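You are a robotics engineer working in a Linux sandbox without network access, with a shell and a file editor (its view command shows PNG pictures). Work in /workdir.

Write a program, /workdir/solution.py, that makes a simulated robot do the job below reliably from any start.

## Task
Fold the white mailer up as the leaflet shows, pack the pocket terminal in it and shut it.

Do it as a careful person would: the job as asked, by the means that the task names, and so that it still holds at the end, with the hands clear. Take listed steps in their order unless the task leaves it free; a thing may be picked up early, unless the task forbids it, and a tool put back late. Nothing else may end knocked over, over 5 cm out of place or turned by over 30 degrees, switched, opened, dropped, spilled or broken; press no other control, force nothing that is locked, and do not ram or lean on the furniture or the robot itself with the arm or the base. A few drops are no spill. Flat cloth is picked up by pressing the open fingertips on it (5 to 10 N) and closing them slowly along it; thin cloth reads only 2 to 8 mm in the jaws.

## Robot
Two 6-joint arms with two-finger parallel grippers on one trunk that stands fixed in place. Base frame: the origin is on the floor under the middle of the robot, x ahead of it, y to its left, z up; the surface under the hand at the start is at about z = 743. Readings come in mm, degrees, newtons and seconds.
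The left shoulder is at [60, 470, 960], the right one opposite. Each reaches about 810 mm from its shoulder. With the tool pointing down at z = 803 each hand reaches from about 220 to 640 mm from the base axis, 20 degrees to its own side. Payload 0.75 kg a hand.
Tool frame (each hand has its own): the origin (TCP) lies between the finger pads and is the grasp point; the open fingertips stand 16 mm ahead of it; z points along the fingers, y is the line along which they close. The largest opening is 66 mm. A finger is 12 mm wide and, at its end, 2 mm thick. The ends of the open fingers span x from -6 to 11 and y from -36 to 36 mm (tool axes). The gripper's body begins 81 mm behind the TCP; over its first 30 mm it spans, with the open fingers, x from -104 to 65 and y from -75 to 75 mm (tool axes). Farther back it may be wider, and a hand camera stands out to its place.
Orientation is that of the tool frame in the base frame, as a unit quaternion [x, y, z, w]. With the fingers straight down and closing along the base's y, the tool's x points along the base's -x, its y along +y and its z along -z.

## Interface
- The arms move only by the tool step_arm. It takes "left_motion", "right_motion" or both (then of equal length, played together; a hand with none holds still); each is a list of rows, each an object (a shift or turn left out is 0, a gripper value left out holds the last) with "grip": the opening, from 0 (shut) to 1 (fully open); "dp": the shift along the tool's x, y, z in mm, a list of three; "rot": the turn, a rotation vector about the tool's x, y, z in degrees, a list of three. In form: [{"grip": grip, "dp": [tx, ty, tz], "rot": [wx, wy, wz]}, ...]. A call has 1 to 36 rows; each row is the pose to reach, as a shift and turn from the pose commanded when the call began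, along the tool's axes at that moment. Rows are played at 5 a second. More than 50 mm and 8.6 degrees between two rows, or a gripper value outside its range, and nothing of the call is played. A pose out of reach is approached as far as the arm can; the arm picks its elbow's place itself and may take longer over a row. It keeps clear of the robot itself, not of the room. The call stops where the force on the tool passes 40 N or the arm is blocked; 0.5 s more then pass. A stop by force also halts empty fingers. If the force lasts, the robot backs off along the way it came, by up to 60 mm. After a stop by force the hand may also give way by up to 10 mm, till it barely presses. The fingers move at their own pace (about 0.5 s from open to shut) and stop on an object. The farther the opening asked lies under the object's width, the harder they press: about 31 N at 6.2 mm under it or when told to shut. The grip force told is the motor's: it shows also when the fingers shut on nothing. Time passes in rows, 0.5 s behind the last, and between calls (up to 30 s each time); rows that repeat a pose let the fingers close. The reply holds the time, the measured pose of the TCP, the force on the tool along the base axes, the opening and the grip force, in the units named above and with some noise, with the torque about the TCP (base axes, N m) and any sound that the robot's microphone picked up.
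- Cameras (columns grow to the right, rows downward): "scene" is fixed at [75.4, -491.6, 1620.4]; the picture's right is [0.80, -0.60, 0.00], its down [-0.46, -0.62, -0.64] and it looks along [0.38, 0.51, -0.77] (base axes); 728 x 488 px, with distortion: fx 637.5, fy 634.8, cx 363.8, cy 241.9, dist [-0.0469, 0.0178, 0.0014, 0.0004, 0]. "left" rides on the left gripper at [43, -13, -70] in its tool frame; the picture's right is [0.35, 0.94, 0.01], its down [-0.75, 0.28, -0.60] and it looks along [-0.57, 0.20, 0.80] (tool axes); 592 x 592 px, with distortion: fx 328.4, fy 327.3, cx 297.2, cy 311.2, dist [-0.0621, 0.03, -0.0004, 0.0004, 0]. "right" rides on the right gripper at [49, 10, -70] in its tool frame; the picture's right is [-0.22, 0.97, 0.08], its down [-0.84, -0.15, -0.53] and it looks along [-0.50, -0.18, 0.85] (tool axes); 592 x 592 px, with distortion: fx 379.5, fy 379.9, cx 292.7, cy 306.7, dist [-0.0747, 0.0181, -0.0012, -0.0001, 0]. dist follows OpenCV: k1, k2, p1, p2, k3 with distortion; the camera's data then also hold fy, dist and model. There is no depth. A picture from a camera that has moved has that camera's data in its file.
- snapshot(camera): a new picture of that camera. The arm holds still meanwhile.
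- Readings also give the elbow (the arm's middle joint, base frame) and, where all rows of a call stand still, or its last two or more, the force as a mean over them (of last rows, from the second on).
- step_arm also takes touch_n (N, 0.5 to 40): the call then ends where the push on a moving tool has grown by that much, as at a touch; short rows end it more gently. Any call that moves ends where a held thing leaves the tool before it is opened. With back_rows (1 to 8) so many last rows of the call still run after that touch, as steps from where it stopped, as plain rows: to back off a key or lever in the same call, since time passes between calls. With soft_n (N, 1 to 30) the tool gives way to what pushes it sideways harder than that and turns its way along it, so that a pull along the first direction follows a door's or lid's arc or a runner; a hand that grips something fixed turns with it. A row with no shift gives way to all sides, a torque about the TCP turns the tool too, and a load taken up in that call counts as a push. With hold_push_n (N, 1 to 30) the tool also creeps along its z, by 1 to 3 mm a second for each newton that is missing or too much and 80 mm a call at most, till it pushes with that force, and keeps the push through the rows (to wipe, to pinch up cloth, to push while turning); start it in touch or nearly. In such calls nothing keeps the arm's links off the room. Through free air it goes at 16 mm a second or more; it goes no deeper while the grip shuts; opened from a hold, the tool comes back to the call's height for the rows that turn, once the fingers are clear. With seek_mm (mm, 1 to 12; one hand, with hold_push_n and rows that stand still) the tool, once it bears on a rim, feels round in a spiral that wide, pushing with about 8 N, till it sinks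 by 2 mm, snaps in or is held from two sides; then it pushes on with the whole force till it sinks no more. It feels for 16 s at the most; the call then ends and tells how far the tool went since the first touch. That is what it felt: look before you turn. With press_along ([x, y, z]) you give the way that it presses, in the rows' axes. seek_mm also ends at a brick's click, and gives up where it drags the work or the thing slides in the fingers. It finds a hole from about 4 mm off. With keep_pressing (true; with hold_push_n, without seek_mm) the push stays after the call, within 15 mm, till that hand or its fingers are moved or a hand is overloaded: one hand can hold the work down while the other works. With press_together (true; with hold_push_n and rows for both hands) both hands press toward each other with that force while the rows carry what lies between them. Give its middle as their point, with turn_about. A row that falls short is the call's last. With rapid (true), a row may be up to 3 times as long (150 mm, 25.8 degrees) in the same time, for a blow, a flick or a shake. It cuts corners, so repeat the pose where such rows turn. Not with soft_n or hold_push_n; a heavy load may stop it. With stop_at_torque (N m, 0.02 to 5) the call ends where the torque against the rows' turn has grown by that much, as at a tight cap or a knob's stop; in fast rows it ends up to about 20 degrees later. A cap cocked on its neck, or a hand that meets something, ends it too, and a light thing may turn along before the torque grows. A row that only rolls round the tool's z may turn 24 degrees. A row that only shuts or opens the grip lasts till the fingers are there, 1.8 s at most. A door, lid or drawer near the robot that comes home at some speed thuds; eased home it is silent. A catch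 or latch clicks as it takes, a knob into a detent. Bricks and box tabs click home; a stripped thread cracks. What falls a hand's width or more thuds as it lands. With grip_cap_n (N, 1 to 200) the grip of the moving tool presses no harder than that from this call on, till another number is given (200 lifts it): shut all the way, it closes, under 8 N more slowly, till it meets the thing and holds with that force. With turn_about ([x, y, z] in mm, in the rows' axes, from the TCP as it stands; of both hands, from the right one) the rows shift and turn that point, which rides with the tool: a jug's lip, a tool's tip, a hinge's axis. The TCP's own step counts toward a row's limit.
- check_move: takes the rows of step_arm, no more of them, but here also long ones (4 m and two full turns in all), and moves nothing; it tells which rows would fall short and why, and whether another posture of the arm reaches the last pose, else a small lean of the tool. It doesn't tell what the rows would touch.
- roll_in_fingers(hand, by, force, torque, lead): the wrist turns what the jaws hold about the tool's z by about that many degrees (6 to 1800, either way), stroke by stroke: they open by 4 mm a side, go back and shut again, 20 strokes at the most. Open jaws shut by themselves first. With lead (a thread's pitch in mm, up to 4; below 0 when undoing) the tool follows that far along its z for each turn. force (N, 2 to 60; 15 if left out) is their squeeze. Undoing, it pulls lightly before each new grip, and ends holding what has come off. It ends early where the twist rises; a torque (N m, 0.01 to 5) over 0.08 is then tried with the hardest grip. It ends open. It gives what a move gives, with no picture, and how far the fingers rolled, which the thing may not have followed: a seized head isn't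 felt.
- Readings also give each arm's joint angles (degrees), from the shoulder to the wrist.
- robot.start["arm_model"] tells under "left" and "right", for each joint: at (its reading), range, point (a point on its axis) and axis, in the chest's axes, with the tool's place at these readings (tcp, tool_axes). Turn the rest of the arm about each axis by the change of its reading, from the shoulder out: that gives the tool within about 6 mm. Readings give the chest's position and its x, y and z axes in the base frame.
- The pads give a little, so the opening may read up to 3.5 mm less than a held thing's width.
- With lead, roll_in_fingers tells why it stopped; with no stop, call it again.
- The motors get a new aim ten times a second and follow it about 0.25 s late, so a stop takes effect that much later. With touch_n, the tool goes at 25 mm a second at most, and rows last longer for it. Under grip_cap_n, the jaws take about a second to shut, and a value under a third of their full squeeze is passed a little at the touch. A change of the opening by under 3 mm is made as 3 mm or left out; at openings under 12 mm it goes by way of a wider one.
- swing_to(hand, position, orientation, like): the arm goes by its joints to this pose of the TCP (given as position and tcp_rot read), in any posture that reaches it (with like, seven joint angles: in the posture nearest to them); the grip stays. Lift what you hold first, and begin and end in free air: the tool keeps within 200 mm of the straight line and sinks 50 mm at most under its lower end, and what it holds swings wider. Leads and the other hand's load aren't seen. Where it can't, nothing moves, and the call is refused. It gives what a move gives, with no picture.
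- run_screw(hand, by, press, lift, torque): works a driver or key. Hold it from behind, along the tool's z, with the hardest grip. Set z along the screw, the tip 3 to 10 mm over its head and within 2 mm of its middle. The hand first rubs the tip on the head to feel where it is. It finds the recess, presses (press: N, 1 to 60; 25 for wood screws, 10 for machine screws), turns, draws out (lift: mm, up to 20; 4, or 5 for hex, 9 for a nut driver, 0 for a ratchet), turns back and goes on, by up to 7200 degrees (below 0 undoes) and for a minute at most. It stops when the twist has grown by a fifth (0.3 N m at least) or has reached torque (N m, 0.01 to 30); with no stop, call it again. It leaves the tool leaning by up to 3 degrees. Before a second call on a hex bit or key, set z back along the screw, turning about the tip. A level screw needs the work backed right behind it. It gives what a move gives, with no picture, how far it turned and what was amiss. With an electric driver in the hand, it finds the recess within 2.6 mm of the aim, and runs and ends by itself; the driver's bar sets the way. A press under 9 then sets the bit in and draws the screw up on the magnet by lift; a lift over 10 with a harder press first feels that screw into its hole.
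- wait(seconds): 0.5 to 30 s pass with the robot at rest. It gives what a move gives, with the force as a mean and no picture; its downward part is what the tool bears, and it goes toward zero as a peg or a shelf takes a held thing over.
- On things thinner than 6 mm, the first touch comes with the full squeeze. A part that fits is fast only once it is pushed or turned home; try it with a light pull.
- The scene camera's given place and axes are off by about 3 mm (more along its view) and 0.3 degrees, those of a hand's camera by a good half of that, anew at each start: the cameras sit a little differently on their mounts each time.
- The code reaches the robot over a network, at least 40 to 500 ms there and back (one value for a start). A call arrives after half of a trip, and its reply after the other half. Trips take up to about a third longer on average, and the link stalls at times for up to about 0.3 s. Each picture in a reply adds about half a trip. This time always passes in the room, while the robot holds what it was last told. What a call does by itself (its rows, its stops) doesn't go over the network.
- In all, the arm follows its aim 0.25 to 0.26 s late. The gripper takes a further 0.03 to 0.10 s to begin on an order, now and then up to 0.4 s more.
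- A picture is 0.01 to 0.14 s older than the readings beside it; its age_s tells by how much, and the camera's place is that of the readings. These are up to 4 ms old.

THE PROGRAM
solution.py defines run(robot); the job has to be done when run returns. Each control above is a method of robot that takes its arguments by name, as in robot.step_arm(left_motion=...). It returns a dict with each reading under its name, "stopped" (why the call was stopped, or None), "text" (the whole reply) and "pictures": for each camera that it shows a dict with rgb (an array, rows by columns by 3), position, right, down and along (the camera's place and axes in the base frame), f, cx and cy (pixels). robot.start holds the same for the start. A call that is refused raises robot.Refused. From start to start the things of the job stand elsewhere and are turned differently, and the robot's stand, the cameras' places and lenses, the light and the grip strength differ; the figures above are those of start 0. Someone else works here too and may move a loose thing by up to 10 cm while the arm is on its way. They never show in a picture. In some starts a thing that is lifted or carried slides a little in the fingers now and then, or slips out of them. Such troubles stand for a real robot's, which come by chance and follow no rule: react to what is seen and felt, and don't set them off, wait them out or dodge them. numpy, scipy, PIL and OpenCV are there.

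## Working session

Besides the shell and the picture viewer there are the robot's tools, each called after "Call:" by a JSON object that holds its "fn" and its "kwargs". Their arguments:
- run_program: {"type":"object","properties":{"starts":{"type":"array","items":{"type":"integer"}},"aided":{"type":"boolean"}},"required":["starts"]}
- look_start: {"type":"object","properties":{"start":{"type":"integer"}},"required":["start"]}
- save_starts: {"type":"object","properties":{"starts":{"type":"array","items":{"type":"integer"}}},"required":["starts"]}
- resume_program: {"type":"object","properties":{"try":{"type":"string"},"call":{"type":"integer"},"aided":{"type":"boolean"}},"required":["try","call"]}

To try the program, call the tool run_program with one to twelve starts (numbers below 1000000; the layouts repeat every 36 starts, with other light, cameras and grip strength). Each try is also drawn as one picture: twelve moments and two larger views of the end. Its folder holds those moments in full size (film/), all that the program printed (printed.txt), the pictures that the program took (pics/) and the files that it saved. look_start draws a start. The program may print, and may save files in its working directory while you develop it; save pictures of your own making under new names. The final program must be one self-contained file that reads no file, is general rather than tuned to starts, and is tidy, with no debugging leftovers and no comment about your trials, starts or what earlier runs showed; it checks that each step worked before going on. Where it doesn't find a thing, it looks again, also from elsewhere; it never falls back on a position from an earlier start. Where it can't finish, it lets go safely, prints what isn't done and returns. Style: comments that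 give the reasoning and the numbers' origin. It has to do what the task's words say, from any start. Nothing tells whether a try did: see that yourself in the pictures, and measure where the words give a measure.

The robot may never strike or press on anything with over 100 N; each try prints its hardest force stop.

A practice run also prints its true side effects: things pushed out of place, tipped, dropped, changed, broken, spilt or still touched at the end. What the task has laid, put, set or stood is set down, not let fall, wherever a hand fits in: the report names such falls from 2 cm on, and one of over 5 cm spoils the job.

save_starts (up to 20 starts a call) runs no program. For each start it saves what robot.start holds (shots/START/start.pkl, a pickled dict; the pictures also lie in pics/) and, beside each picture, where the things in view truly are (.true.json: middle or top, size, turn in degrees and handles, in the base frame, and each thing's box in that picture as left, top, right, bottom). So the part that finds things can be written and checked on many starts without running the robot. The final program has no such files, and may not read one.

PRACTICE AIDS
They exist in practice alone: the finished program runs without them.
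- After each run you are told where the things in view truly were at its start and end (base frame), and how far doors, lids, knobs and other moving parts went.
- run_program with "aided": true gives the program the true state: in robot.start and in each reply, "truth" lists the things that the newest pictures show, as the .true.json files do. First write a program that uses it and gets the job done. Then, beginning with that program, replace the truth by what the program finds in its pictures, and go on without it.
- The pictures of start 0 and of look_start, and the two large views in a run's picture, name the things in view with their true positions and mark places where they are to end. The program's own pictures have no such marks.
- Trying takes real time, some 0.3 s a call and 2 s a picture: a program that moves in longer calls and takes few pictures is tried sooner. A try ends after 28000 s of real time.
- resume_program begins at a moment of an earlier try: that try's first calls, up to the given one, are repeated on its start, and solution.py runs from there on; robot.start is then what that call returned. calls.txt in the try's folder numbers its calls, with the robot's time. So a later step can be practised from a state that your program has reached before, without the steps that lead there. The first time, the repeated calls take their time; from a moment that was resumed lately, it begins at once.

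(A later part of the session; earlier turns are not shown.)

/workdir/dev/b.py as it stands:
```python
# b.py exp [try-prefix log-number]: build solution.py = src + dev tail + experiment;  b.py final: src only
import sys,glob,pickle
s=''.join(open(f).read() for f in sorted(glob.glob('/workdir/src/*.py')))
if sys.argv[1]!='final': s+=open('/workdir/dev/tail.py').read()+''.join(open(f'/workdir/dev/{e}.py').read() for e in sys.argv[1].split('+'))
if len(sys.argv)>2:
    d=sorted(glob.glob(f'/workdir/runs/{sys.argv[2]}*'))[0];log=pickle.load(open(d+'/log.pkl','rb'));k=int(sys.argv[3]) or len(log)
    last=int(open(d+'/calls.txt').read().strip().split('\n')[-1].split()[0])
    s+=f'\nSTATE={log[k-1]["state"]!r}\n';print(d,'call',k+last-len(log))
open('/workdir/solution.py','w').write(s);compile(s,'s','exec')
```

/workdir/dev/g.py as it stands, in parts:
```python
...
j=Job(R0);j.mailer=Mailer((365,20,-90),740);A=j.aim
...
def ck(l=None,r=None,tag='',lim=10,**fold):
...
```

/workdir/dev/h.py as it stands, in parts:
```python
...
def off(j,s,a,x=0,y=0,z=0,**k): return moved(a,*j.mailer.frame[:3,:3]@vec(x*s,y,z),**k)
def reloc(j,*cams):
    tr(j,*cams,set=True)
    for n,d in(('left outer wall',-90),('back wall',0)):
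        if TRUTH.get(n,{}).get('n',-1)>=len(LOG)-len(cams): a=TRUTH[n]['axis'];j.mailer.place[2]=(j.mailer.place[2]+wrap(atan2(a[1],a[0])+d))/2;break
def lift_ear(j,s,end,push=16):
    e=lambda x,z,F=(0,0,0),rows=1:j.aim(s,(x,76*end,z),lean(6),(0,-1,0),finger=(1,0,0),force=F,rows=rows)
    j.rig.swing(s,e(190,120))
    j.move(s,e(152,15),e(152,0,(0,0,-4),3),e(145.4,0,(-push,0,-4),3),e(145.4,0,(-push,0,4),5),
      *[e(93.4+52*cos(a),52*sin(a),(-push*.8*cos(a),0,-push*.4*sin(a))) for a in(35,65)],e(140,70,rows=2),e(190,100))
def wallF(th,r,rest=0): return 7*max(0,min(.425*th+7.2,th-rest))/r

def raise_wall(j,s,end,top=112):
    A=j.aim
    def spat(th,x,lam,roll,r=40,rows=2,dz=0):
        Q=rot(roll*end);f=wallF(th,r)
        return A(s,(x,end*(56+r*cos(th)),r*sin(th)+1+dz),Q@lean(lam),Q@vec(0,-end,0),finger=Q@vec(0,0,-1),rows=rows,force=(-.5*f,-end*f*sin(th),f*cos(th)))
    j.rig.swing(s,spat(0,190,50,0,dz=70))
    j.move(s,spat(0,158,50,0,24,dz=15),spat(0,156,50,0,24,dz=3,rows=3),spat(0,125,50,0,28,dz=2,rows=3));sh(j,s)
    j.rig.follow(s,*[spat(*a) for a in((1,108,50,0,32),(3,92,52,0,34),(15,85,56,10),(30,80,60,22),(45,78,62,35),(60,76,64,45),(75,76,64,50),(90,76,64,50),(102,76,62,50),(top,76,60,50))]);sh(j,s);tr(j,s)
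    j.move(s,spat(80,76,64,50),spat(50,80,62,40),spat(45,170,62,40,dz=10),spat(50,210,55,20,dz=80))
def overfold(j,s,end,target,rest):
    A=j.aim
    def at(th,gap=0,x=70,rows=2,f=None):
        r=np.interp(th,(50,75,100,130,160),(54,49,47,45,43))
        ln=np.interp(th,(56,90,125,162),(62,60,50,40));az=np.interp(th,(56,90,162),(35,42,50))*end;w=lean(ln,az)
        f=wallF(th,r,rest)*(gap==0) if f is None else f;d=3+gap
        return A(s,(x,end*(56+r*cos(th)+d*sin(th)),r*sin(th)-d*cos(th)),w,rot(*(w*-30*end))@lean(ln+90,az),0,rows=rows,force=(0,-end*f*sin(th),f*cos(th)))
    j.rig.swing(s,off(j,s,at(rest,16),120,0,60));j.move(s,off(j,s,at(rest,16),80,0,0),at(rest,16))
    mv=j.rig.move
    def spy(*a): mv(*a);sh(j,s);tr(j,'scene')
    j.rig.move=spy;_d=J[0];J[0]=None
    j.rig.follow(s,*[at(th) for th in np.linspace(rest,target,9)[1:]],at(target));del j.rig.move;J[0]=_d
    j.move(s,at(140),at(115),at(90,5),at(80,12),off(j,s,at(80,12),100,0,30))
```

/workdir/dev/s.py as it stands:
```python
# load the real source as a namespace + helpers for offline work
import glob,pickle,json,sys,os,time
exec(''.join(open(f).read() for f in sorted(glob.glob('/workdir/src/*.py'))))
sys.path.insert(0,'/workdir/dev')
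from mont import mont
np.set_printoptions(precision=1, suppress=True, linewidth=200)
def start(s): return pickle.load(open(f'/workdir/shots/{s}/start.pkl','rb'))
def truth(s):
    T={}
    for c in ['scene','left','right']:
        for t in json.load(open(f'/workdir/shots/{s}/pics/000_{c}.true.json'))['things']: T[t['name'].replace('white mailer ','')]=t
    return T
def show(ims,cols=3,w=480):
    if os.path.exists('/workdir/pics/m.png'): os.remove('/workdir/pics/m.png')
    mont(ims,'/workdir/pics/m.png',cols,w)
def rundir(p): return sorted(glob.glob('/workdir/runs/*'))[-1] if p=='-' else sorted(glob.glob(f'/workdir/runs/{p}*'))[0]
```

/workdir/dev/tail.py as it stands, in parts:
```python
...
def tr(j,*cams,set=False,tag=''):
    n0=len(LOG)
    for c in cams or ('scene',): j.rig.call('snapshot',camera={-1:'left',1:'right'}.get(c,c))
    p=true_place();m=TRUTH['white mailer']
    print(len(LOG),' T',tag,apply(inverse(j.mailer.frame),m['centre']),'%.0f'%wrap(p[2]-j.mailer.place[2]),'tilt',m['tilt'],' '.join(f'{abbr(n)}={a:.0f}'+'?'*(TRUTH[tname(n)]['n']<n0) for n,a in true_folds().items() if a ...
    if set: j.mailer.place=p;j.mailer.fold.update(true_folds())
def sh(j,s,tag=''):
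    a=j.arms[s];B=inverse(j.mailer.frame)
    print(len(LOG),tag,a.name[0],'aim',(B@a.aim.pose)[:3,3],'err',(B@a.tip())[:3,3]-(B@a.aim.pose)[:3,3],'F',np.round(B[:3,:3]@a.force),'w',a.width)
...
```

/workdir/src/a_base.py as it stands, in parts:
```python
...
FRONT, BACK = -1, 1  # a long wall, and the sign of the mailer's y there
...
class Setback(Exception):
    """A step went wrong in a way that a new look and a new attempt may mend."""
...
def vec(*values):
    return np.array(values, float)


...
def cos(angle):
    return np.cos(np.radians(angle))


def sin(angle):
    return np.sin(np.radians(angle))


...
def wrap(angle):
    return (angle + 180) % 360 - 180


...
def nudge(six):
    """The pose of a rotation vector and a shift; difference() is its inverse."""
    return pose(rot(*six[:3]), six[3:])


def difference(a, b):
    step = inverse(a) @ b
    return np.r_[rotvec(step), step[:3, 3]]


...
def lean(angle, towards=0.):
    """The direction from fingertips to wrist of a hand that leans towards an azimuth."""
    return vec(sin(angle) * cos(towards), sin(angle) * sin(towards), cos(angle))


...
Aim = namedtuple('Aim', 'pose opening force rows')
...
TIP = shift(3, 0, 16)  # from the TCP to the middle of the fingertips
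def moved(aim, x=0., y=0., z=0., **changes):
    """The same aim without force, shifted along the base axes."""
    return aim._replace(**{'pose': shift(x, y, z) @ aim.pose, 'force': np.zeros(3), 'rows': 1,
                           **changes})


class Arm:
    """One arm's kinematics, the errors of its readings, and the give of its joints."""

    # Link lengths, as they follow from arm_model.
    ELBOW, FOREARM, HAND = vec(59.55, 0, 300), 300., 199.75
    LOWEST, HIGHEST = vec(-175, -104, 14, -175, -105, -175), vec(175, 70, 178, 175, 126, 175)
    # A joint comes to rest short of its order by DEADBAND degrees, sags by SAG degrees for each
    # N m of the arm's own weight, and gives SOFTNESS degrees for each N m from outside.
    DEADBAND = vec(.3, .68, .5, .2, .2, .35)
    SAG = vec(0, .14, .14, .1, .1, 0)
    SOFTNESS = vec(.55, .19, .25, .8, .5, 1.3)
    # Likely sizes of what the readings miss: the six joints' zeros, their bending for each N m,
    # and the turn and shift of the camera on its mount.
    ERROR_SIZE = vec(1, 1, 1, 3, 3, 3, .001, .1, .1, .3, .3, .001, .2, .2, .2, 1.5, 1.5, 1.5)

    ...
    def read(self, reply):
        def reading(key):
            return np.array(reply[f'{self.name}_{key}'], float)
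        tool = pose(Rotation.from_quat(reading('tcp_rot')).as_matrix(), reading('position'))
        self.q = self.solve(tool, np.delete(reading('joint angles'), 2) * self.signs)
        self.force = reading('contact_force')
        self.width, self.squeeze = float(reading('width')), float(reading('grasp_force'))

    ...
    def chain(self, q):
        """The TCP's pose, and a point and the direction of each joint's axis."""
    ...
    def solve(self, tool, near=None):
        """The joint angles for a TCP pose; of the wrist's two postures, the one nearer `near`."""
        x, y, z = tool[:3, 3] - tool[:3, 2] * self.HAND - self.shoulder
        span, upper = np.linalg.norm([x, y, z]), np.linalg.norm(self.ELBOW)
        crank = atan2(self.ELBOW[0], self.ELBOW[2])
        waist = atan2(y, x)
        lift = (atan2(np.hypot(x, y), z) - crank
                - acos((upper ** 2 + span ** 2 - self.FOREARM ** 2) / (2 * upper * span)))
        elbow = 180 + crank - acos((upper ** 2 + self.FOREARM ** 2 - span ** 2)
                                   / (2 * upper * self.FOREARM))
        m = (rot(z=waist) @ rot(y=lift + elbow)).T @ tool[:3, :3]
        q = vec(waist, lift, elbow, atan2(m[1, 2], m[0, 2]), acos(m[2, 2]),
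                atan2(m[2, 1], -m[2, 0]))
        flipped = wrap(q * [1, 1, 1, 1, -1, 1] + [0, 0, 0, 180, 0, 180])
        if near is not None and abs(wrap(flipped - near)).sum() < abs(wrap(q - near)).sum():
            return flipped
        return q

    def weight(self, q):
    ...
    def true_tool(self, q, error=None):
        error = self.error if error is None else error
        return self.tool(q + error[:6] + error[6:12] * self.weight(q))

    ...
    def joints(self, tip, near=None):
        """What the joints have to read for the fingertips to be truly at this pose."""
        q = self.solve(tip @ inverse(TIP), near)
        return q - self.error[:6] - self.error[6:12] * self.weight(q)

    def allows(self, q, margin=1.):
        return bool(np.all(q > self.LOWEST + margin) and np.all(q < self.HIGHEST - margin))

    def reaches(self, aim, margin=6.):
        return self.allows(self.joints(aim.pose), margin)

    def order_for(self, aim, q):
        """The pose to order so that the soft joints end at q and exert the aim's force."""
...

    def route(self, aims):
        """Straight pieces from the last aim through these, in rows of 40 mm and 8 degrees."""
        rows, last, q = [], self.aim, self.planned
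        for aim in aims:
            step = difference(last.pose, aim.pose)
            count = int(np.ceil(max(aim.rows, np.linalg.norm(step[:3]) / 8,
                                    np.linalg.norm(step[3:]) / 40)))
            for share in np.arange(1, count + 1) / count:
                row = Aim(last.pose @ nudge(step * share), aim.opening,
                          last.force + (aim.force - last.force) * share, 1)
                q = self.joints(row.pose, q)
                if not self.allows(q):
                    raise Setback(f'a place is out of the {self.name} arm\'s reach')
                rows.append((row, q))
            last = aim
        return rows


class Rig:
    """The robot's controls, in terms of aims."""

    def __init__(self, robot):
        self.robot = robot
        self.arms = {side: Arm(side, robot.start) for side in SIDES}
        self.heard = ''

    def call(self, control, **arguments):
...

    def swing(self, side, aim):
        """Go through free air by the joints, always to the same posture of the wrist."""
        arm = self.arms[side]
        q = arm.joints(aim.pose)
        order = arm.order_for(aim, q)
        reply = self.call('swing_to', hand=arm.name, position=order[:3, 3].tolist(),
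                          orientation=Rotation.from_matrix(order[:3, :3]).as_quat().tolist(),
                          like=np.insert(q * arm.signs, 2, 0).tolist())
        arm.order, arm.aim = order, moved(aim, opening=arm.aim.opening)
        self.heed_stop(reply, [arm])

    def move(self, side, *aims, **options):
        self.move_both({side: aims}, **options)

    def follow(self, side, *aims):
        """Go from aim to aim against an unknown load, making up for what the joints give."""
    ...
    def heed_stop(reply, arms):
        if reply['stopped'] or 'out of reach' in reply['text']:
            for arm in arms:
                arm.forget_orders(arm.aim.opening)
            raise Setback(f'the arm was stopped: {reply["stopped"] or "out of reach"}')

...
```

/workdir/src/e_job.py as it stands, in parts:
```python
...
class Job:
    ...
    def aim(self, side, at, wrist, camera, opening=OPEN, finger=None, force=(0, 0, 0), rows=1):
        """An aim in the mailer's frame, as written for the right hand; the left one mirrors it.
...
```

View /workdir/pics/all1.png

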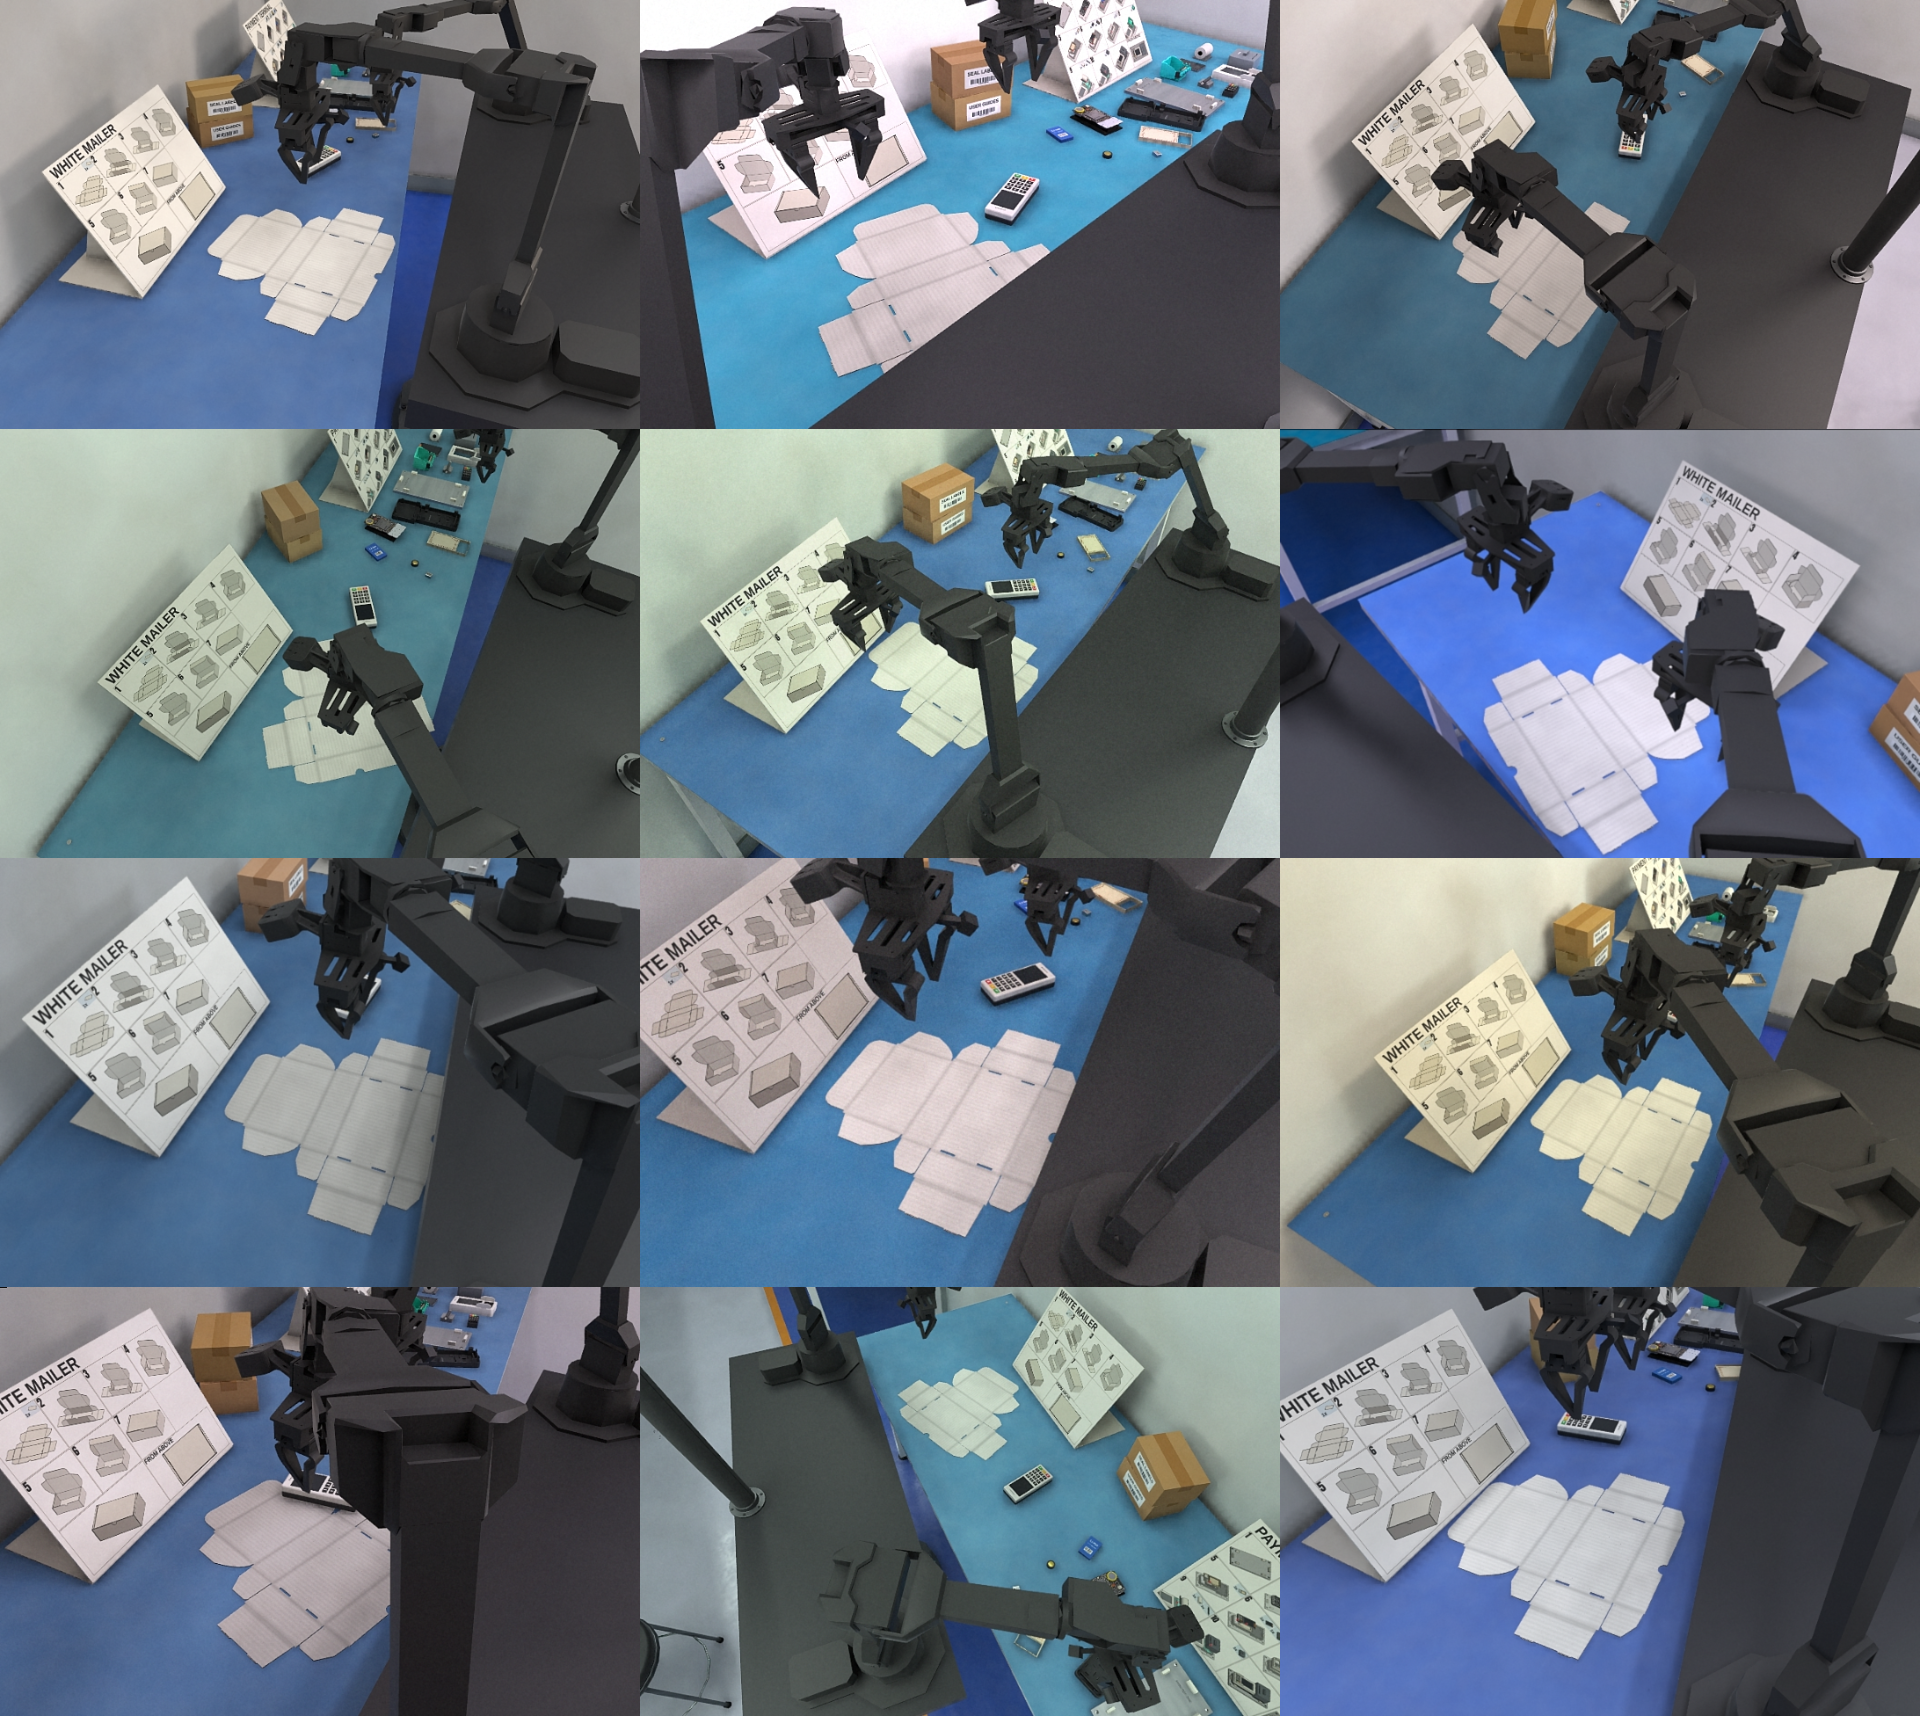

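```bash
cd /workdir
cat > dev/t.py <<'EOF'
from g import *
def spat(s,end,th,x,al,be,op=66,r=38):
    R=vec(0,end*cos(th),sin(th));N=vec(0,-end*sin(th),cos(th));X=vec(1,0,0)
    return A(s,vec(x,56*end,1)+r*R,cos(al)*(cos(be)*X+sin(be)*R)+sin(al)*N,(sin(be)*X-cos(be)*R)*end,op,finger=-N)
hold=lambda s,y:A(s,(30,y,3),lean(20),(1,0,0))
for a in((0,140,40,0),(3,92,38,0),(15,85,32,5),(30,80,24,12),(45,78,14,22),(60,76,0,30),(60,76,0,30,0),(90,76,0,30,0),(120,76,0,30,0),(128,76,0,30,0)):
    ck(spat(-1,1,*a),hold(1,10) if len(a)<5 else None,tag=a[0],BW=a[0],LBE=a[2]+5 if a[0] else 10,lim=14)
j.mailer.place[0]=350
for a in((0,140,40,0),(3,92,40,0),(15,85,38,5),(30,80,32,15),(45,78,22,32),(62,76,0,55),(62,76,0,55,0),(90,76,0,55,0),(120,76,0,55,0),(128,76,0,55,0)):
    ck(hold(-1,0) if len(a)<5 else None,spat(1,-1,*a),tag=a[0],BW=60,FW=a[0],RFE=a[2]+5 if a[0] else 10,lim=14)
EOF
cd dev; python t.py | sed 's/[tf][+-]1\/\(B\|BW\|FW\|LBE\|RFE\)=[-0-9]* \?//g'
```

```text
0 L[-22  43  99 -76  47  38] t+1/table=-1 f+1/table=2 R[ 51  46  80  20  40 -53] t+1/table=1 t-1/table=1
3 L[-28  45  96 -83  43  40] t+1/table=1 R[ 51  46  80  20  40 -53] t+1/table=1 t-1/table=1
15 L[-28  44 100 -94  46  64] c+1/LBE=10 R[ 51  46  80  20  40 -53] t+1/table=1 t-1/table=1
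30 L[-27  44 102 -99  52  86] f+1/LLW=1 c+1/LBE=6 R[ 51  46  80  20  40 -53] t+1/table=1 t-1/table=1
45 L[-26  45 100 -91  58  97] t+1/L=0 f+1/L=1 f+1/LLW=-7 c+1/LLW=6 c+1/LBE=9 R[ 51  46  80  20  40 -53] t+1/table=1 t-1/table=1
60 L[-25  47  94 -80  65 103] t+1/L=1 f+1/L=-0 f+1/LLW=-0 c+1/LLW=5 c+1/LBE=14 rail/LLW=6 motor/LLW=9 d405/LLW=12 R[ 51  46  80  20  40 -53] t+1/table=1 t-1/table=1 c-1/L=12 rail/L=8 rail/RLW=11
60 L[-23  53  86 -77  66 100] t+1/L=1 f+1/L=-0 f+1/LLW=-0 c+1/LLW=5 c+1/LBE=14 t-1/L=1 f-1/L=0 f-1/LLW=-1 c-1/LLW=4 c-1/LBE=14 rail/LLW=6 motor/LLW=9 d405/LLW=12
90 L[-28  42 105 -95  50 142] t+1/L=1 f+1/L=-0 f+1/LLW=-0 c+1/LLW=5 c+1/LBE=14 t-1/L=1 f-1/L=0 f-1/LLW=-1 c-1/LLW=4 c-1/LBE=14 rail/LLW=6 motor/LLW=9 d405/LLW=12
120 L[ -33   40  120 -130   50 -163] t+1/L=1 f+1/L=0 f+1/LLW=0 c+1/LLW=5 c+1/LBE=14 t-1/L=1 f-1/L=-0 f-1/LLW=-1 c-1/LLW=4 c-1/LBE=14 rail/LIW=11 rail/LLW=6 cam/LIW=7 cam/table=9 motor/LLW=9 d405/LLW=12
128 L[ -35   41  122 -139   54 -150] t+1/L=1 f+1/L=0 f+1/LLW=0 c+1/LLW=5 c+1/LBE=14 t-1/L=1 f-1/L=-0 f-1/LLW=-1 c-1/LLW=4 c-1/LBE=14 rail/LOW=10 rail/LWT=8 rail/LIW=5 rail/LLW=6 rail/LFE=13 rail/table=4 cam/LIW=3 cam/table=3 motor/LLW=9 d405/LLW=12
0 L[-50  39  94 -24  33  58] t+1/table=1 t-1/table=1 R[ 46  29 134 123  39 -71] t-1/table=-1 f-1/table=2
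3 L[-50  39  94 -24  33  58] t+1/table=1 t-1/table=1 R[ 51  32 125 118  35 -59] t-1/table=1 
15 L[-50  39  94 -24  33  58] t+1/table=1 t-1/table=1 R[ 48  33 121 110  39 -40] c-1/RFE=10
30 L[-50  39  94 -24  33  58] t+1/table=1 t-1/table=1 R[ 46  34 121 112  42 -26] c-1/RFE=8
45 L[-50  39  94 -24  33  58] t+1/table=1 t-1/table=1 R[ 49  31 124 126  34 -15] c-1/RFE=13
62 L[-50  39  94 -24  33  58] t+1/table=1 t-1/table=1 R[  60   25  125 -168   14  -51] 
62 R[  65   27  128 -161   19  -55] rail/plat=0
90 R[ 51  28 116  71  22  77] 
120 R[ 40  41  96  58  56 100] 
128 R[ 38  46  90  58  64 104] rail/RLW=8 rail/RBE=2
```

```bash
cd /workdir; python - <<'EOF'
s=open('dev/t.py').read()
s=s[:s.index('for a in')]+'''
j.mailer.place[0]=350
for s in(1,-1):
 for a in((0,140,40,0),(3,92,40,0),(15,85,38,3),(30,80,35,10),(45,78,28,20),(60,78,17,32),(76,78,0,45),(76,78,0,45,0),(95,78,0,45,0),(118,78,0,45,0)):
    ck(*[hold(-s,12) if len(a)<5 else None,spat(s,-1,*a)][::s],tag=a[0],BW=58,FW=a[0],RFE=a[2]+5 if a[0] else 10,LFE=a[2]+5 if a[0] else 10,lim=18)
'''
open('dev/t.py','w').write(s)
EOF
cd dev; python t.py | sed 's/[tfc][+-]1\/\(B\|BW\|FW\|LFE\|RFE\|table\)=[-0-9]* \?//g'
```

```text
0 L[-49  41  92 -23  34  59] c+1/L=12 c+1/LLW=18 rail/L=9 rail/LLW=12 R[ 46  29 134 123  39 -71] 
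3 L[-49  41  92 -23  34  59] c+1/L=12 c+1/LLW=18 rail/L=9 rail/LLW=12 R[ 51  32 125 118  35 -59] c-1/RIW=16 rail/RIW=18
15 L[-49  41  92 -23  34  59] c+1/L=12 c+1/LLW=18 rail/L=9 rail/LLW=12 R[ 48  34 121 107  40 -40] 
30 L[-49  41  92 -23  34  59] c+1/L=12 c+1/LLW=18 rail/L=9 rail/LLW=12 R[ 45  36 117 102  45 -20] 
45 L[-49  41  92 -23  34  59] c+1/L=12 c+1/LLW=18 rail/L=9 rail/LLW=12 R[ 44  36 118 106  45  -7] d405/RIW=10 d405/table=17
60 L[-49  41  92 -23  34  59] c+1/L=12 c+1/LLW=18 rail/L=9 rail/LLW=12 R[ 45  33 121 114  39   5] d405/table=18
76 L[-49  41  92 -23  34  59] c+1/L=12 c+1/LLW=18 rail/L=9 rail/LLW=12 R[ 49  28 123 126  24  13] 
76 R[ 54  28 127 139  25   3] rail/plat=14
95 R[ 46  31 118  94  33  53] 
118 R[ 39  40 105  74  52  83] 
0 L[ -40   28  139 -120   43   75] R[ 52  45  82  20  38 -52] c-1/L=12 c-1/RLW=18 rail/L=9 rail/RLW=12
3 L[ -46   30  131 -118   39   64] c+1/LIW=16 rail/LIW=18 R[ 52  45  82  20  38 -52] c-1/L=12 c-1/RLW=18 rail/L=9 rail/RLW=12
15 L[ -43   32  127 -106   43   45] R[ 52  45  82  20  38 -52] c-1/L=12 c-1/RLW=18 rail/L=9 rail/RLW=12
30 L[ -40   33  123 -101   47   25] R[ 52  45  82  20  38 -52] c-1/L=12 c-1/RLW=18 rail/L=9 rail/RLW=12
45 L[ -39   34  124 -104   48   11] d405/LIW=10 d405/table=17 R[ 52  45  82  20  38 -52] c-1/L=12 c-1/RLW=18 rail/L=9 rail/RLW=12
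60 L[ -40   31  127 -112   42   -1] d405/table=18 R[ 52  45  82  20  38 -52] c-1/L=12 c-1/RLW=18 rail/L=9 rail/RLW=12
76 L[ -45   26  130 -126   28   -8] R[ 52  45  82  20  38 -52] c-1/L=12 c-1/RLW=18 rail/L=9 rail/RLW=12
76 L[ -49   26  134 -138   30    1] rail/plat=14
95 L[-41  28 125 -95  35 -47] 
118 L[-34  37 110 -73  54 -78] 
```

```bash
cd /workdir; python - <<'EOF'
s=open('dev/h.py').read()
a=s.index('def raise_wall');b=s.index('def overfold')
s=s[:a]+'''def hold(j,s,x,y,N,op=30,ln=20):
    h=j.aim(s,(x,y,3),lean(ln),(1,0,0),op,force=(0,0,-N),rows=3)
    j.rig.swing(s,off(j,s,h,max(0,150-x),0,100));j.move(s,moved(h,z=60),moved(h,z=12),moved(h,rows=2),h)
def unhold(j,s):
    a=j.arms[s].aim;j.move(s,moved(a,z=10,rows=2),moved(a,z=65),off(j,s,a,150,0,100))
def spat(j,s,end,th,x,al,be,op=66,r=38,dz=0,rest=0,rows=2,mu=.5):
    R=vec(0,end*cos(th),sin(th));N=vec(0,-end*sin(th),cos(th));X=vec(1,0,0);f=wallF(th,r,rest)*(op>0)
    return j.aim(s,vec(x,56*end,1+dz)+r*R,cos(al)*(cos(be)*X+sin(be)*R)+sin(al)*N,(sin(be)*X-cos(be)*R)*end,op,finger=-N,force=f*(N-mu*X)+vec(0,0,-4)*(op==0),rows=rows)
def raise_wall(j,s,end,to=None):
    S=lambda *a,**k:spat(j,s,end,*a,**k)
    j.rig.swing(s,S(0,190,40,0,r=24,dz=70))
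    j.move(s,S(0,158,40,0,r=24,dz=15),S(0,156,40,0,r=24,dz=4,rows=3),S(0,125,40,0,r=28,dz=3,rows=3));sh(j,s)
    P=((15,85,34,4),(30,82,28,10),(45,80,18,18),(60,80,0,29)) if end==BACK else((15,85,38,3),(30,80,35,10),(45,78,28,20),(60,78,17,32),(76,78,0,45))
    j.rig.follow(s,S(1,108,40,0,r=32),S(3,92,38,0,r=35),*[S(*a) for a in P]);sh(j,s);tr(j,s)
    th,x,_,be=P[-1]
    j.move(s,*[S(th,x,0,be,op,rows=1) for op in(55,44,33,22,12)],S(th,x,0,be,0,rows=3));sh(j,s);tr(j,s)
    unhold(j,-s);tr(j,s)
    j.move(s,S(116,x,0,be,0,rows=10));sh(j,s);tr(j,s)
    j.move(s,S(max(th,66),x,0,be,0,rows=6))
    if to is not None:
        j.move(s,moved(j.arms[s].aim,z=5));j.mailer.place=vec(*to);a=S(66,x,0,be,0);j.move(s,moved(a,z=5,rows=6),moved(a,rows=2));sh(j,s);tr(j,s)
    th=max(th,64)
    a=moved(S(th,x,0,be,0),opening=50);j.move(s,a._replace(rows=3),off(j,s,a,85,0,20),off(j,s,a,130,0,80))
'''+s[b:]
open('dev/h.py','w').write(s)
EOF
cat > dev/x.py <<'EOF'
def main(j):
    j.mailer.place=vec(358,-33,-90.5)
    hold(j,1,30,0,18);lift_ear(j,-1,BACK);reloc(j,-1)
    raise_wall(j,-1,BACK,(360,25,-90));reloc(j,'scene',-1)
    hold(j,-1,30,-5,18);lift_ear(j,1,FRONT);reloc(j,1)
    raise_wall(j,1,FRONT);reloc(j,'scene',1)
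EOF
python dev/b.py h+x 023 5
```

```text
/workdir/runs/023_start0 call 5
```

Call:
{"fn": "resume_program", "kwargs": {"try": "023_start0", "call": 5, "aided": true}}

```text
start 0: the program ran to its end; ended at 37 s after 18 calls; force stops 0; side effects: pack box back is still touched; pack box lid is still touched; pack box left back ear is still touched; picture: runs/026_start0/film.png
truly, at the start (base frame, mm): white mailer middle [321.0, -31.0, 744.0], turned -92.0 degrees; pocket terminal middle [590.0, -297.0, 756.0], turned 93.0 degrees; white mailer inside top [325.0, -31.0, 745.0], turned -92.0 degrees; white mailer right inner wall middle [316.0, -209.0, 744.0], turned to 0.0 degrees (shut 90.0, open 0.0); white mailer right wall top middle [317.0, -181.0, 744.0], turned to 0.0 degrees (shut 90.0, open 0.0); white mailer left outer wall middle [325.0, 91.0, 744.0], turned to 0.0 degrees (shut 90.0, open 0.0); white mailer left back ear middle [405.0, 85.0, 744.0], turned to 0.0 degrees (shut 90.0, open 0.0); white mailer right outer wall middle [318.0, -153.0, 744.0], turned to 0.0 degrees (shut 90.0, open 0.0); white mailer left wall top middle [326.0, 120.0, 744.0], turned to 0.0 degrees (shut 90.0, open 0.0); white mailer back wall middle [404.0, -33.0, 744.0], turned to -0.0 degrees (shut 90.0, open 0.0); white mailer right back ear middle [399.0, -151.0, 744.0], turned to 0.0 degrees (shut 90.0, open 0.0); white mailer left inner wall middle [327.0, 147.0, 744.0], turned to 0.0 degrees (shut 90.0, open 0.0); white mailer left front ear middle [244.0, 89.0, 744.0], turned to -0.0 degrees (shut 90.0, open 0.0); white mailer front wall middle [240.0, -28.0, 744.0], turned to 0.0 degrees (shut 90.0, open 0.0); white mailer left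 lid wing middle [490.0, 71.0, 744.0], turned to 0.0 degrees (shut 90.0, open 0.0); white mailer right front ear middle [238.0, -146.0, 744.0], turned to -0.0 degrees (shut 90.0, open 0.0)
truly, at the end (base frame, mm): white mailer middle [350.0, -29.0, 745.0], turned -89.0 degrees; pocket terminal middle [590.0, -297.0, 756.0], turned 93.0 degrees; white mailer inside top [354.0, -29.0, 746.0], turned -89.0 degrees; white mailer left back ear middle [414.0, 90.0, 766.0], turned to 8.6 degrees (shut 90.0, open 0.0); white mailer left lid wing middle [467.0, 81.0, 833.0], turned to -1.2 degrees (shut 90.0, open 0.0); white mailer back wall middle [421.0, -27.0, 767.0], turned to 55.6 degrees (shut 90.0, open 0.0); white mailer lid middle [468.0, -25.0, 833.0], turned to -1.1 degrees (shut 90.0, open 0.0); white mailer left outer wall middle [347.0, 93.0, 744.0], turned to 0.8 degrees (shut 90.0, open 0.0); white mailer right inner wall middle [355.0, -208.0, 748.0], turned to 0.0 degrees (shut 90.0, open 0.0); white mailer left wall top middle [347.0, 121.0, 744.0], turned to 0.0 degrees (shut 90.0, open 0.0); white mailer right wall top middle [354.0, -180.0, 747.0], turned to 0.0 degrees (shut 90.0, open 0.0); white mailer right outer wall middle [353.0, -151.0, 747.0], turned to 0.0 degrees (shut 90.0, open 0.0); white mailer left inner wall middle [346.0, 149.0, 744.0], turned to -0.0 degrees (shut 90.0, open 0.0); white mailer right back ear middle [423.0, -145.0, 767.0], turned to 0.0 degrees (shut 90.0, open 0.0); white mailer right lid wing middle [471.0, -132.0, 836.0], turned to 0.0 degrees (shut 90.0, open 0.0); white mailer right front ear middle [273.0, -149.0, 747.0], turned to 0.0 degrees (shut 90.0, open 0.0)
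truly, parts that move: white mailer right inner wall turns from 90 (shut) to 0 (open) degrees: 0 at the start, 0 to 0 on the way, 0 at the end; white mailer right wall top turns from 90 (shut) to 0 (open) degrees: 0 at the start, 0 to 0 on the way, 0 at the end; white mailer left outer wall turns from 90 (shut) to 0 (open) degrees: 0 at the start, 0 to 0.8 on the way, 0.8 at the end; white mailer left back ear turns from 90 (shut) to 0 (open) degrees: 0 at the start, 0 to 35.2 on the way, 8.6 at the end; white mailer right outer wall turns from 90 (shut) to 0 (open) degrees: 0 at the start, 0 to 0 on the way, 0 at the end; white mailer left wall top turns from 90 (shut) to 0 (open) degrees: 0 at the start, 0 to 0 on the way, 0 at the end; white mailer back wall turns from 90 (shut) to 0 (open) degrees: -0 at the start, -0 to 78 on the way, 55.6 at the end; white mailer right back ear turns from 90 (shut) to 0 (open) degrees: 0 at the start, 0 to 0 on the way, 0 at the end
5  T  [-1. -0.  1.] -0 tilt 0 LBE=6
7  l aim [-103.8   84.    29.3] err [-2.1 -0.1 -1.6] F [-1. -1.  1.] w 66.1
13  l aim [-80.   46.4  50.4] err [10.7 -8.3  3.7] F [-0.  2. -2.] w 66.1
14  T  [0. 0. 1.] 0 tilt 0 BW=78 L=-3 LBE=16
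15  l aim [-80.   75.   33.9] err [ 5.  -6.2  2.4] F [-1. -4.  7.] w 1.4
16  T  [-0.9 -6.   1. ] 4 tilt 0 BW=56 LBE=6
18  T  [-2.8 -8.1  2. ] 2 tilt 1 BW=56 LBE=9
Traceback (most recent call last):
  File "solution.py", line 724, in run
    try: main(j)
         ~~~~^^^
  File "solution.py", line 782, in main
    raise_wall(j,-1,BACK,(360,25,-90));reloc(j,'scene',-1)
    ~~~~~~~~~~^^^^^^^^^^^^^^^^^^^^^^^^
  File "solution.py", line 760, in raise_wall
    j.move(s,S(116,x,0,be,0,rows=10));sh(j,s);tr(j,s)
    ~~~~~~^^^^^^^^^^^^^^^^^^^^^^^^^^^
  File "solution.py", line 273, in move
    self.move_both({side: aims}, **options)
    ~~~~~~~~~~~~~~^^^^^^^^^^^^^^^^^^^^^^^^^
  File "solution.py", line 287, in move_both
    routes = {self.arms[side]: self.arms[side].route(aims[side]) for side in aims}
                               ~~~~~~~~~~~~~~~~~~~~~^^^^^^^^^^^^
  File "solution.py", line 236, in route
    raise Setback(f'a place is out of the {self.name} arm\'s reach')
<run_path>.Setback: a place is out of the left arm's reach
```

```bash
cd /workdir; python - <<'EOF'
s=open('src/a_base.py').read()
a=s.index('    def route(self');b=s.index('class Rig')
s=s[:a]+'''    def route(self, last, q, aims):
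        """Straight pieces from one aim through others, in rows of at most 40 mm and 8 degrees."""
        rows = []
        for aim in aims:
            step = difference(last.pose, aim.pose)
            count = int(np.ceil(max(aim.rows, np.linalg.norm(step[:3]) / 8,
                                    np.linalg.norm(step[3:]) / 40)))
            for share in np.arange(1, count + 1) / count:
                row = Aim(last.pose @ nudge(step * share), aim.opening,
                          last.force + (aim.force - last.force) * share, 1)
                q = self.joints(row.pose, q)
                rows.append((row, q))
            last = aim
        return rows

    def posture(self, aims, margin=3.):
        """The joint angles at the first aim from which all the others are in reach, or None."""
        upright = self.joints(aims[0].pose)
        for q in (upright, self.joints(aims[0].pose, self.flipped(upright))):
            if all(self.allows(row, margin) for _, row in self.route(aims[0], q, aims)):
                return q
        return None


'''+s[b:]
s=s.replace("""        flipped = wrap(q * [1, 1, 1, 1, -1, 1] + [0, 0, 0, 180, 0, 180])
        if near is not None and abs(wrap(flipped - near)).sum() < abs(wrap(q - near)).sum():
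            return flipped
        return q
""","""        if near is None:
            return q
        return min(q, self.flipped(q), key=lambda option: abs(wrap(option - near)).sum())

    @staticmethod
    def flipped(q):
        return wrap(q * [1, 1, 1, 1, -1, 1] + [0, 0, 0, 180, 0, 180])
""")
s=s.replace("""    def reaches(self, aim, margin=6.):
        return self.allows(self.joints(aim.pose), margin)

""","")
a=s.index('    def swing(self');b=s.index('    def move(self')
s=s[:a]+'''    def turn_joints(self, arm, q):
        aim = Aim(arm.true_tool(q) @ TIP, arm.aim.opening, np.zeros(3), 1)
        order = arm.order_for(aim, q)
        reply = self.call('swing_to', hand=arm.name, position=order[:3, 3].tolist(),
                          orientation=Rotation.from_matrix(order[:3, :3]).as_quat().tolist(),
                          like=np.insert(q * arm.signs, 2, 0).tolist())
        arm.order, arm.aim = order, aim
        self.heed_stop(reply, [arm])

    def park(self, side):
        arm = self.arms[side]
        if abs(arm.planned[:3] - arm.PARKED).max() > 1:
            self.turn_joints(arm, np.r_[arm.PARKED, arm.planned[3:]])

    def swing(self, side, *aims):
        """Go by the joints to the first aim, in a posture that also serves for the others."""
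        arm = self.arms[side]
        q = arm.posture(aims)
        if q is None:
            raise Setback(f'a place is out of the {arm.name} arm\\'s reach')
        if abs(q - arm.planned)[3:].max() > 70:  # the hand swings wide, so turn it out of the way
            self.park(side)
            self.turn_joints(arm, np.r_[arm.PARKED, q[3:]])
        self.turn_joints(arm, q)

'''+s[b:]
s=s.replace("""        routes = {self.arms[side]: self.arms[side].route(aims[side]) for side in aims}
""","""        routes = {arm: arm.route(arm.aim, arm.planned, aims[side])
                  for side, arm in self.arms.items() if side in aims}
        if not all(arm.allows(q) for arm, route in routes.items() for _, q in route):
            raise Setback('a place is out of reach')
""")
s=s.replace("""    # A joint comes to rest""","""    PARKED = vec(0, -12, 108)  # waist, shoulder and elbow that hold the hand high at its own side
    # A joint comes to rest""")
open('src/a_base.py','w').write(s)
s=open('dev/h.py').read()
s=s.replace("""    j.rig.swing(s,S(0,190,40,0,r=24,dz=70))
""","")
l1="    j.move(s,S(0,158,40,0,r=24,dz=15),S(0,156,40,0,r=24,dz=4,rows=3),S(0,125,40,0,r=28,dz=3,rows=3));sh(j,s)\n"
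s=s.replace(l1,"").replace("    j.rig.follow(s,S(1,108","    j.rig.swing(s,S(0,190,40,0,r=24,dz=70),*[S(*a) for a in P],S(116,*P[-1][1:],0))\n"+l1+"    j.move(s,S(1,108")
open('dev/h.py','w').write(s)
EOF
cd dev; python -c "
from g import *
a=j.arms[1];print(a.chain(np.r_[a.PARKED,0,80,0]))"; cd ..; python dev/b.py h+x 023 5
```

```text
(array([[  -1. ,    0. ,    0.1,  368.2],
       [   0. ,    1. ,    0. , -470. ],
       [  -0.1,    0. ,   -1. , 1035.2],
       [   0. ,    0. ,    0. ,    1. ]]), array([[  60. , -470. ,  960. ],
       [  60. , -470. ,  960. ],
       [  55.9, -470. , 1265.8],
       [ 354.2, -470. , 1234.5],
       [ 354.2, -470. , 1234.5],
       [ 354.2, -470. , 1234.5]]), array([[ 0. ,  0. ,  1. ],
       [ 0. ,  1. ,  0. ],
       [ 0. ,  1. ,  0. ],
       [ 1. ,  0. , -0.1],
       [ 0. ,  1. ,  0. ],
       [ 0.1,  0. , -1. ]]))
/workdir/runs/023_start0 call 5
```

Call:
{"fn": "resume_program", "kwargs": {"try": "023_start0", "call": 5, "aided": true}}

```text
start 0: the program ran to its end; ended at 100 s after 51 calls; force stops 0; side effects: none; picture: runs/027_start0/film.png
truly, at the start (base frame, mm): white mailer middle [321.0, -31.0, 744.0], turned -92.0 degrees; pocket terminal middle [590.0, -297.0, 756.0], turned 93.0 degrees; white mailer inside top [325.0, -31.0, 745.0], turned -92.0 degrees; white mailer right inner wall middle [316.0, -209.0, 744.0], turned to 0.0 degrees (shut 90.0, open 0.0); white mailer right wall top middle [317.0, -181.0, 744.0], turned to 0.0 degrees (shut 90.0, open 0.0); white mailer left outer wall middle [325.0, 91.0, 744.0], turned to 0.0 degrees (shut 90.0, open 0.0); white mailer left back ear middle [405.0, 85.0, 744.0], turned to 0.0 degrees (shut 90.0, open 0.0); white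 mailer right outer wall middle [318.0, -153.0, 744.0], turned to 0.0 degrees (shut 90.0, open 0.0); white mailer left wall top middle [326.0, 120.0, 744.0], turned to 0.0 degrees (shut 90.0, open 0.0); white mailer back wall middle [404.0, -33.0, 744.0], turned to -0.0 degrees (shut 90.0, open 0.0); white mailer right back ear middle [399.0, -151.0, 744.0], turned to 0.0 degrees (shut 90.0, open 0.0); white mailer left inner wall middle [327.0, 147.0, 744.0], turned to 0.0 degrees (shut 90.0, open 0.0); white mailer left front ear middle [244.0, 89.0, 744.0], turned to -0.0 degrees (shut 90.0, open 0.0); white mailer front wall middle [240.0, -28.0, 744.0], turned to 0.0 degrees (shut 90.0, open 0.0); white mailer left lid wing middle [490.0, 71.0, 744.0], turned to 0.0 degrees (shut 90.0, open 0.0); white mailer right front ear middle [238.0, -146.0, 744.0], turned to -0.0 degrees (shut 90.0, open 0.0)
truly, at the end (base frame, mm): white mailer middle [362.0, 29.0, 744.0], turned -89.0 degrees; pocket terminal middle [590.0, -297.0, 756.0], turned 93.0 degrees; white mailer inside top [366.0, 29.0, 745.0], turned -89.0 degrees; white mailer left inner wall middle [359.0, 207.0, 746.0], turned to -0.0 degrees (shut 90.0, open 0.0); white mailer left wall top middle [359.0, 180.0, 745.0], turned to 1.2 degrees (shut 90.0, open 0.0); white mailer left outer wall middle [360.0, 151.0, 744.0], turned to 0.9 degrees (shut 90.0, open 0.0); white mailer left front ear middle [291.0, 146.0, 765.0], turned to 0.5 degrees (shut 90.0, open 0.0); white mailer left back ear middle [428.0, 148.0, 765.0], turned to 10.8 degrees (shut 90.0, open 0.0); white mailer right front ear middle [300.0, -89.0, 767.0], turned to 13.5 degrees (shut 90.0, open 0.0); white mailer right inner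 wall middle [365.0, -149.0, 744.0], turned to 0.2 degrees (shut 90.0, open 0.0); white mailer left lid wing middle [487.0, 138.0, 827.0], turned to -1.2 degrees (shut 90.0, open 0.0); white mailer right wall top middle [365.0, -121.0, 744.0], turned to 1.3 degrees (shut 90.0, open 0.0); white mailer right outer wall middle [364.0, -93.0, 744.0], turned to 0.0 degrees (shut 90.0, open 0.0); white mailer right back ear middle [436.0, -87.0, 762.0], turned to 0.0 degrees (shut 90.0, open 0.0); white mailer front wall middle [293.0, 28.0, 766.0], turned to 58.1 degrees (shut 90.0, open 0.0); white mailer back wall middle [435.0, 31.0, 764.0], turned to 50.2 degrees (shut 90.0, open 0.0)
truly, parts that move: white mailer right inner wall turns from 90 (shut) to 0 (open) degrees: 0 at the start, 0 to 0.2 on the way, 0.2 at the end; white mailer right wall top turns from 90 (shut) to 0 (open) degrees: 0 at the start, 0 to 4 on the way, 1.3 at the end; white mailer left outer wall turns from 90 (shut) to 0 (open) degrees: 0 at the start, -1.8 to 0.9 on the way, 0.9 at the end; white mailer left back ear turns from 90 (shut) to 0 (open) degrees: 0 at the start, 0 to 15.4 on the way, 10.8 at the end; white mailer right outer wall turns from 90 (shut) to 0 (open) degrees: 0 at the start, -4.7 to 0.4 on the way, 0 at the end; white mailer left wall top turns from 90 (shut) to 0 (open) degrees: 0 at the start, 0 to 1.5 on the way, 1.2 at the end; white mailer back wall turns from 90 (shut) to 0 (open) degrees: -0 at the start, -0 to 115.4 on the way, 50.2 at the end; white mailer right back ear turns from 90 (shut) to 0 (open) degrees: 0 at the start, 0 to 0 on the way, 0 at the end
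7  T  [-1. -0.  1.] -0 tilt 0 LBE=6
11  l aim [-103.8   84.    29.3] err [-1.7  0.5 -1.2] F [-1. -2.  1.] w 66.1
12  l aim [-80.   46.4  50.4] err [ 2.2 -3.9 -0.3] F [-3.  1. -1.] w 66.1
13  T  [0. 0. 1.] 0 tilt 0 BW=69 LBE=15
14  l aim [-80.   75.   33.9] err [ 3.  -5.7  1.2] F [-1. -4.  7.] w 1.0
15  T  [-0.9 -5.   1. ] 3 tilt 0 BW=58 LBE=5
17  T  [-2.9 -7.1  2. ] 1 tilt 1 BW=57 LBE=7
18  l aim [-80.   39.3  35.2] err [ 4.4 -6.   3.4] F [2. 1. 3.] w 1.0
19  T  [-3.9 -6.1  1. ] 0 tilt 0 BW=115 LOW=-2 LBE=7
22  l aim [-80.   71.5  35.7] err [ 1.9 -1.   1.6] F [-1. -4.  5.] w 1.0
23  T  [-5. -1.  1.] 0 tilt 0 BW=65 LBE=8
26  T  [-5. -1.  1.] 0 tilt 0 BW=65? LBE=11
35  T  [0. 0. 1.] 0 tilt 0 BW=51 LBE=11 RFE=17
39  r aim [103.8 -84.   29.3] err [ 1.1  0.2 -1.6] F [ 1. -1.  2.] w 66.1
40  r aim [ 78.  -33.2  45.9] err [-0.1  4.7  0.1] F [-2. -2. -4.] w 66.1
41  T  [0. 0. 1.] 0 tilt 0 FW=86 BW=51 LBE=11 RFE=19
42  r aim [ 78.  -65.2  37.9] err [-1.   0.8  4.9] F [-1.  2.  4.] w 1.4
43  T  [0. 2. 1.] 1 tilt 0 FW=74 BW=50 LBE=11 RFE=15
45  T  [1. 3. 1.] 1 tilt 0 FW=74 BW=50 LBE=11 RFE=15
46  r aim [ 78.  -39.3  35.2] err [-1.7  5.   7.2] F [ 5. -3. 12.] w 1.4
47  T  [1. 3. 2.] 1 tilt 1 FW=115 BW=50 LBE=11 ROW=-5 RWT=4 RFE=13
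51  T  [1. 3. 1.] 1 tilt 0 FW=58 BW=50 LBE=11 RFE=14
```

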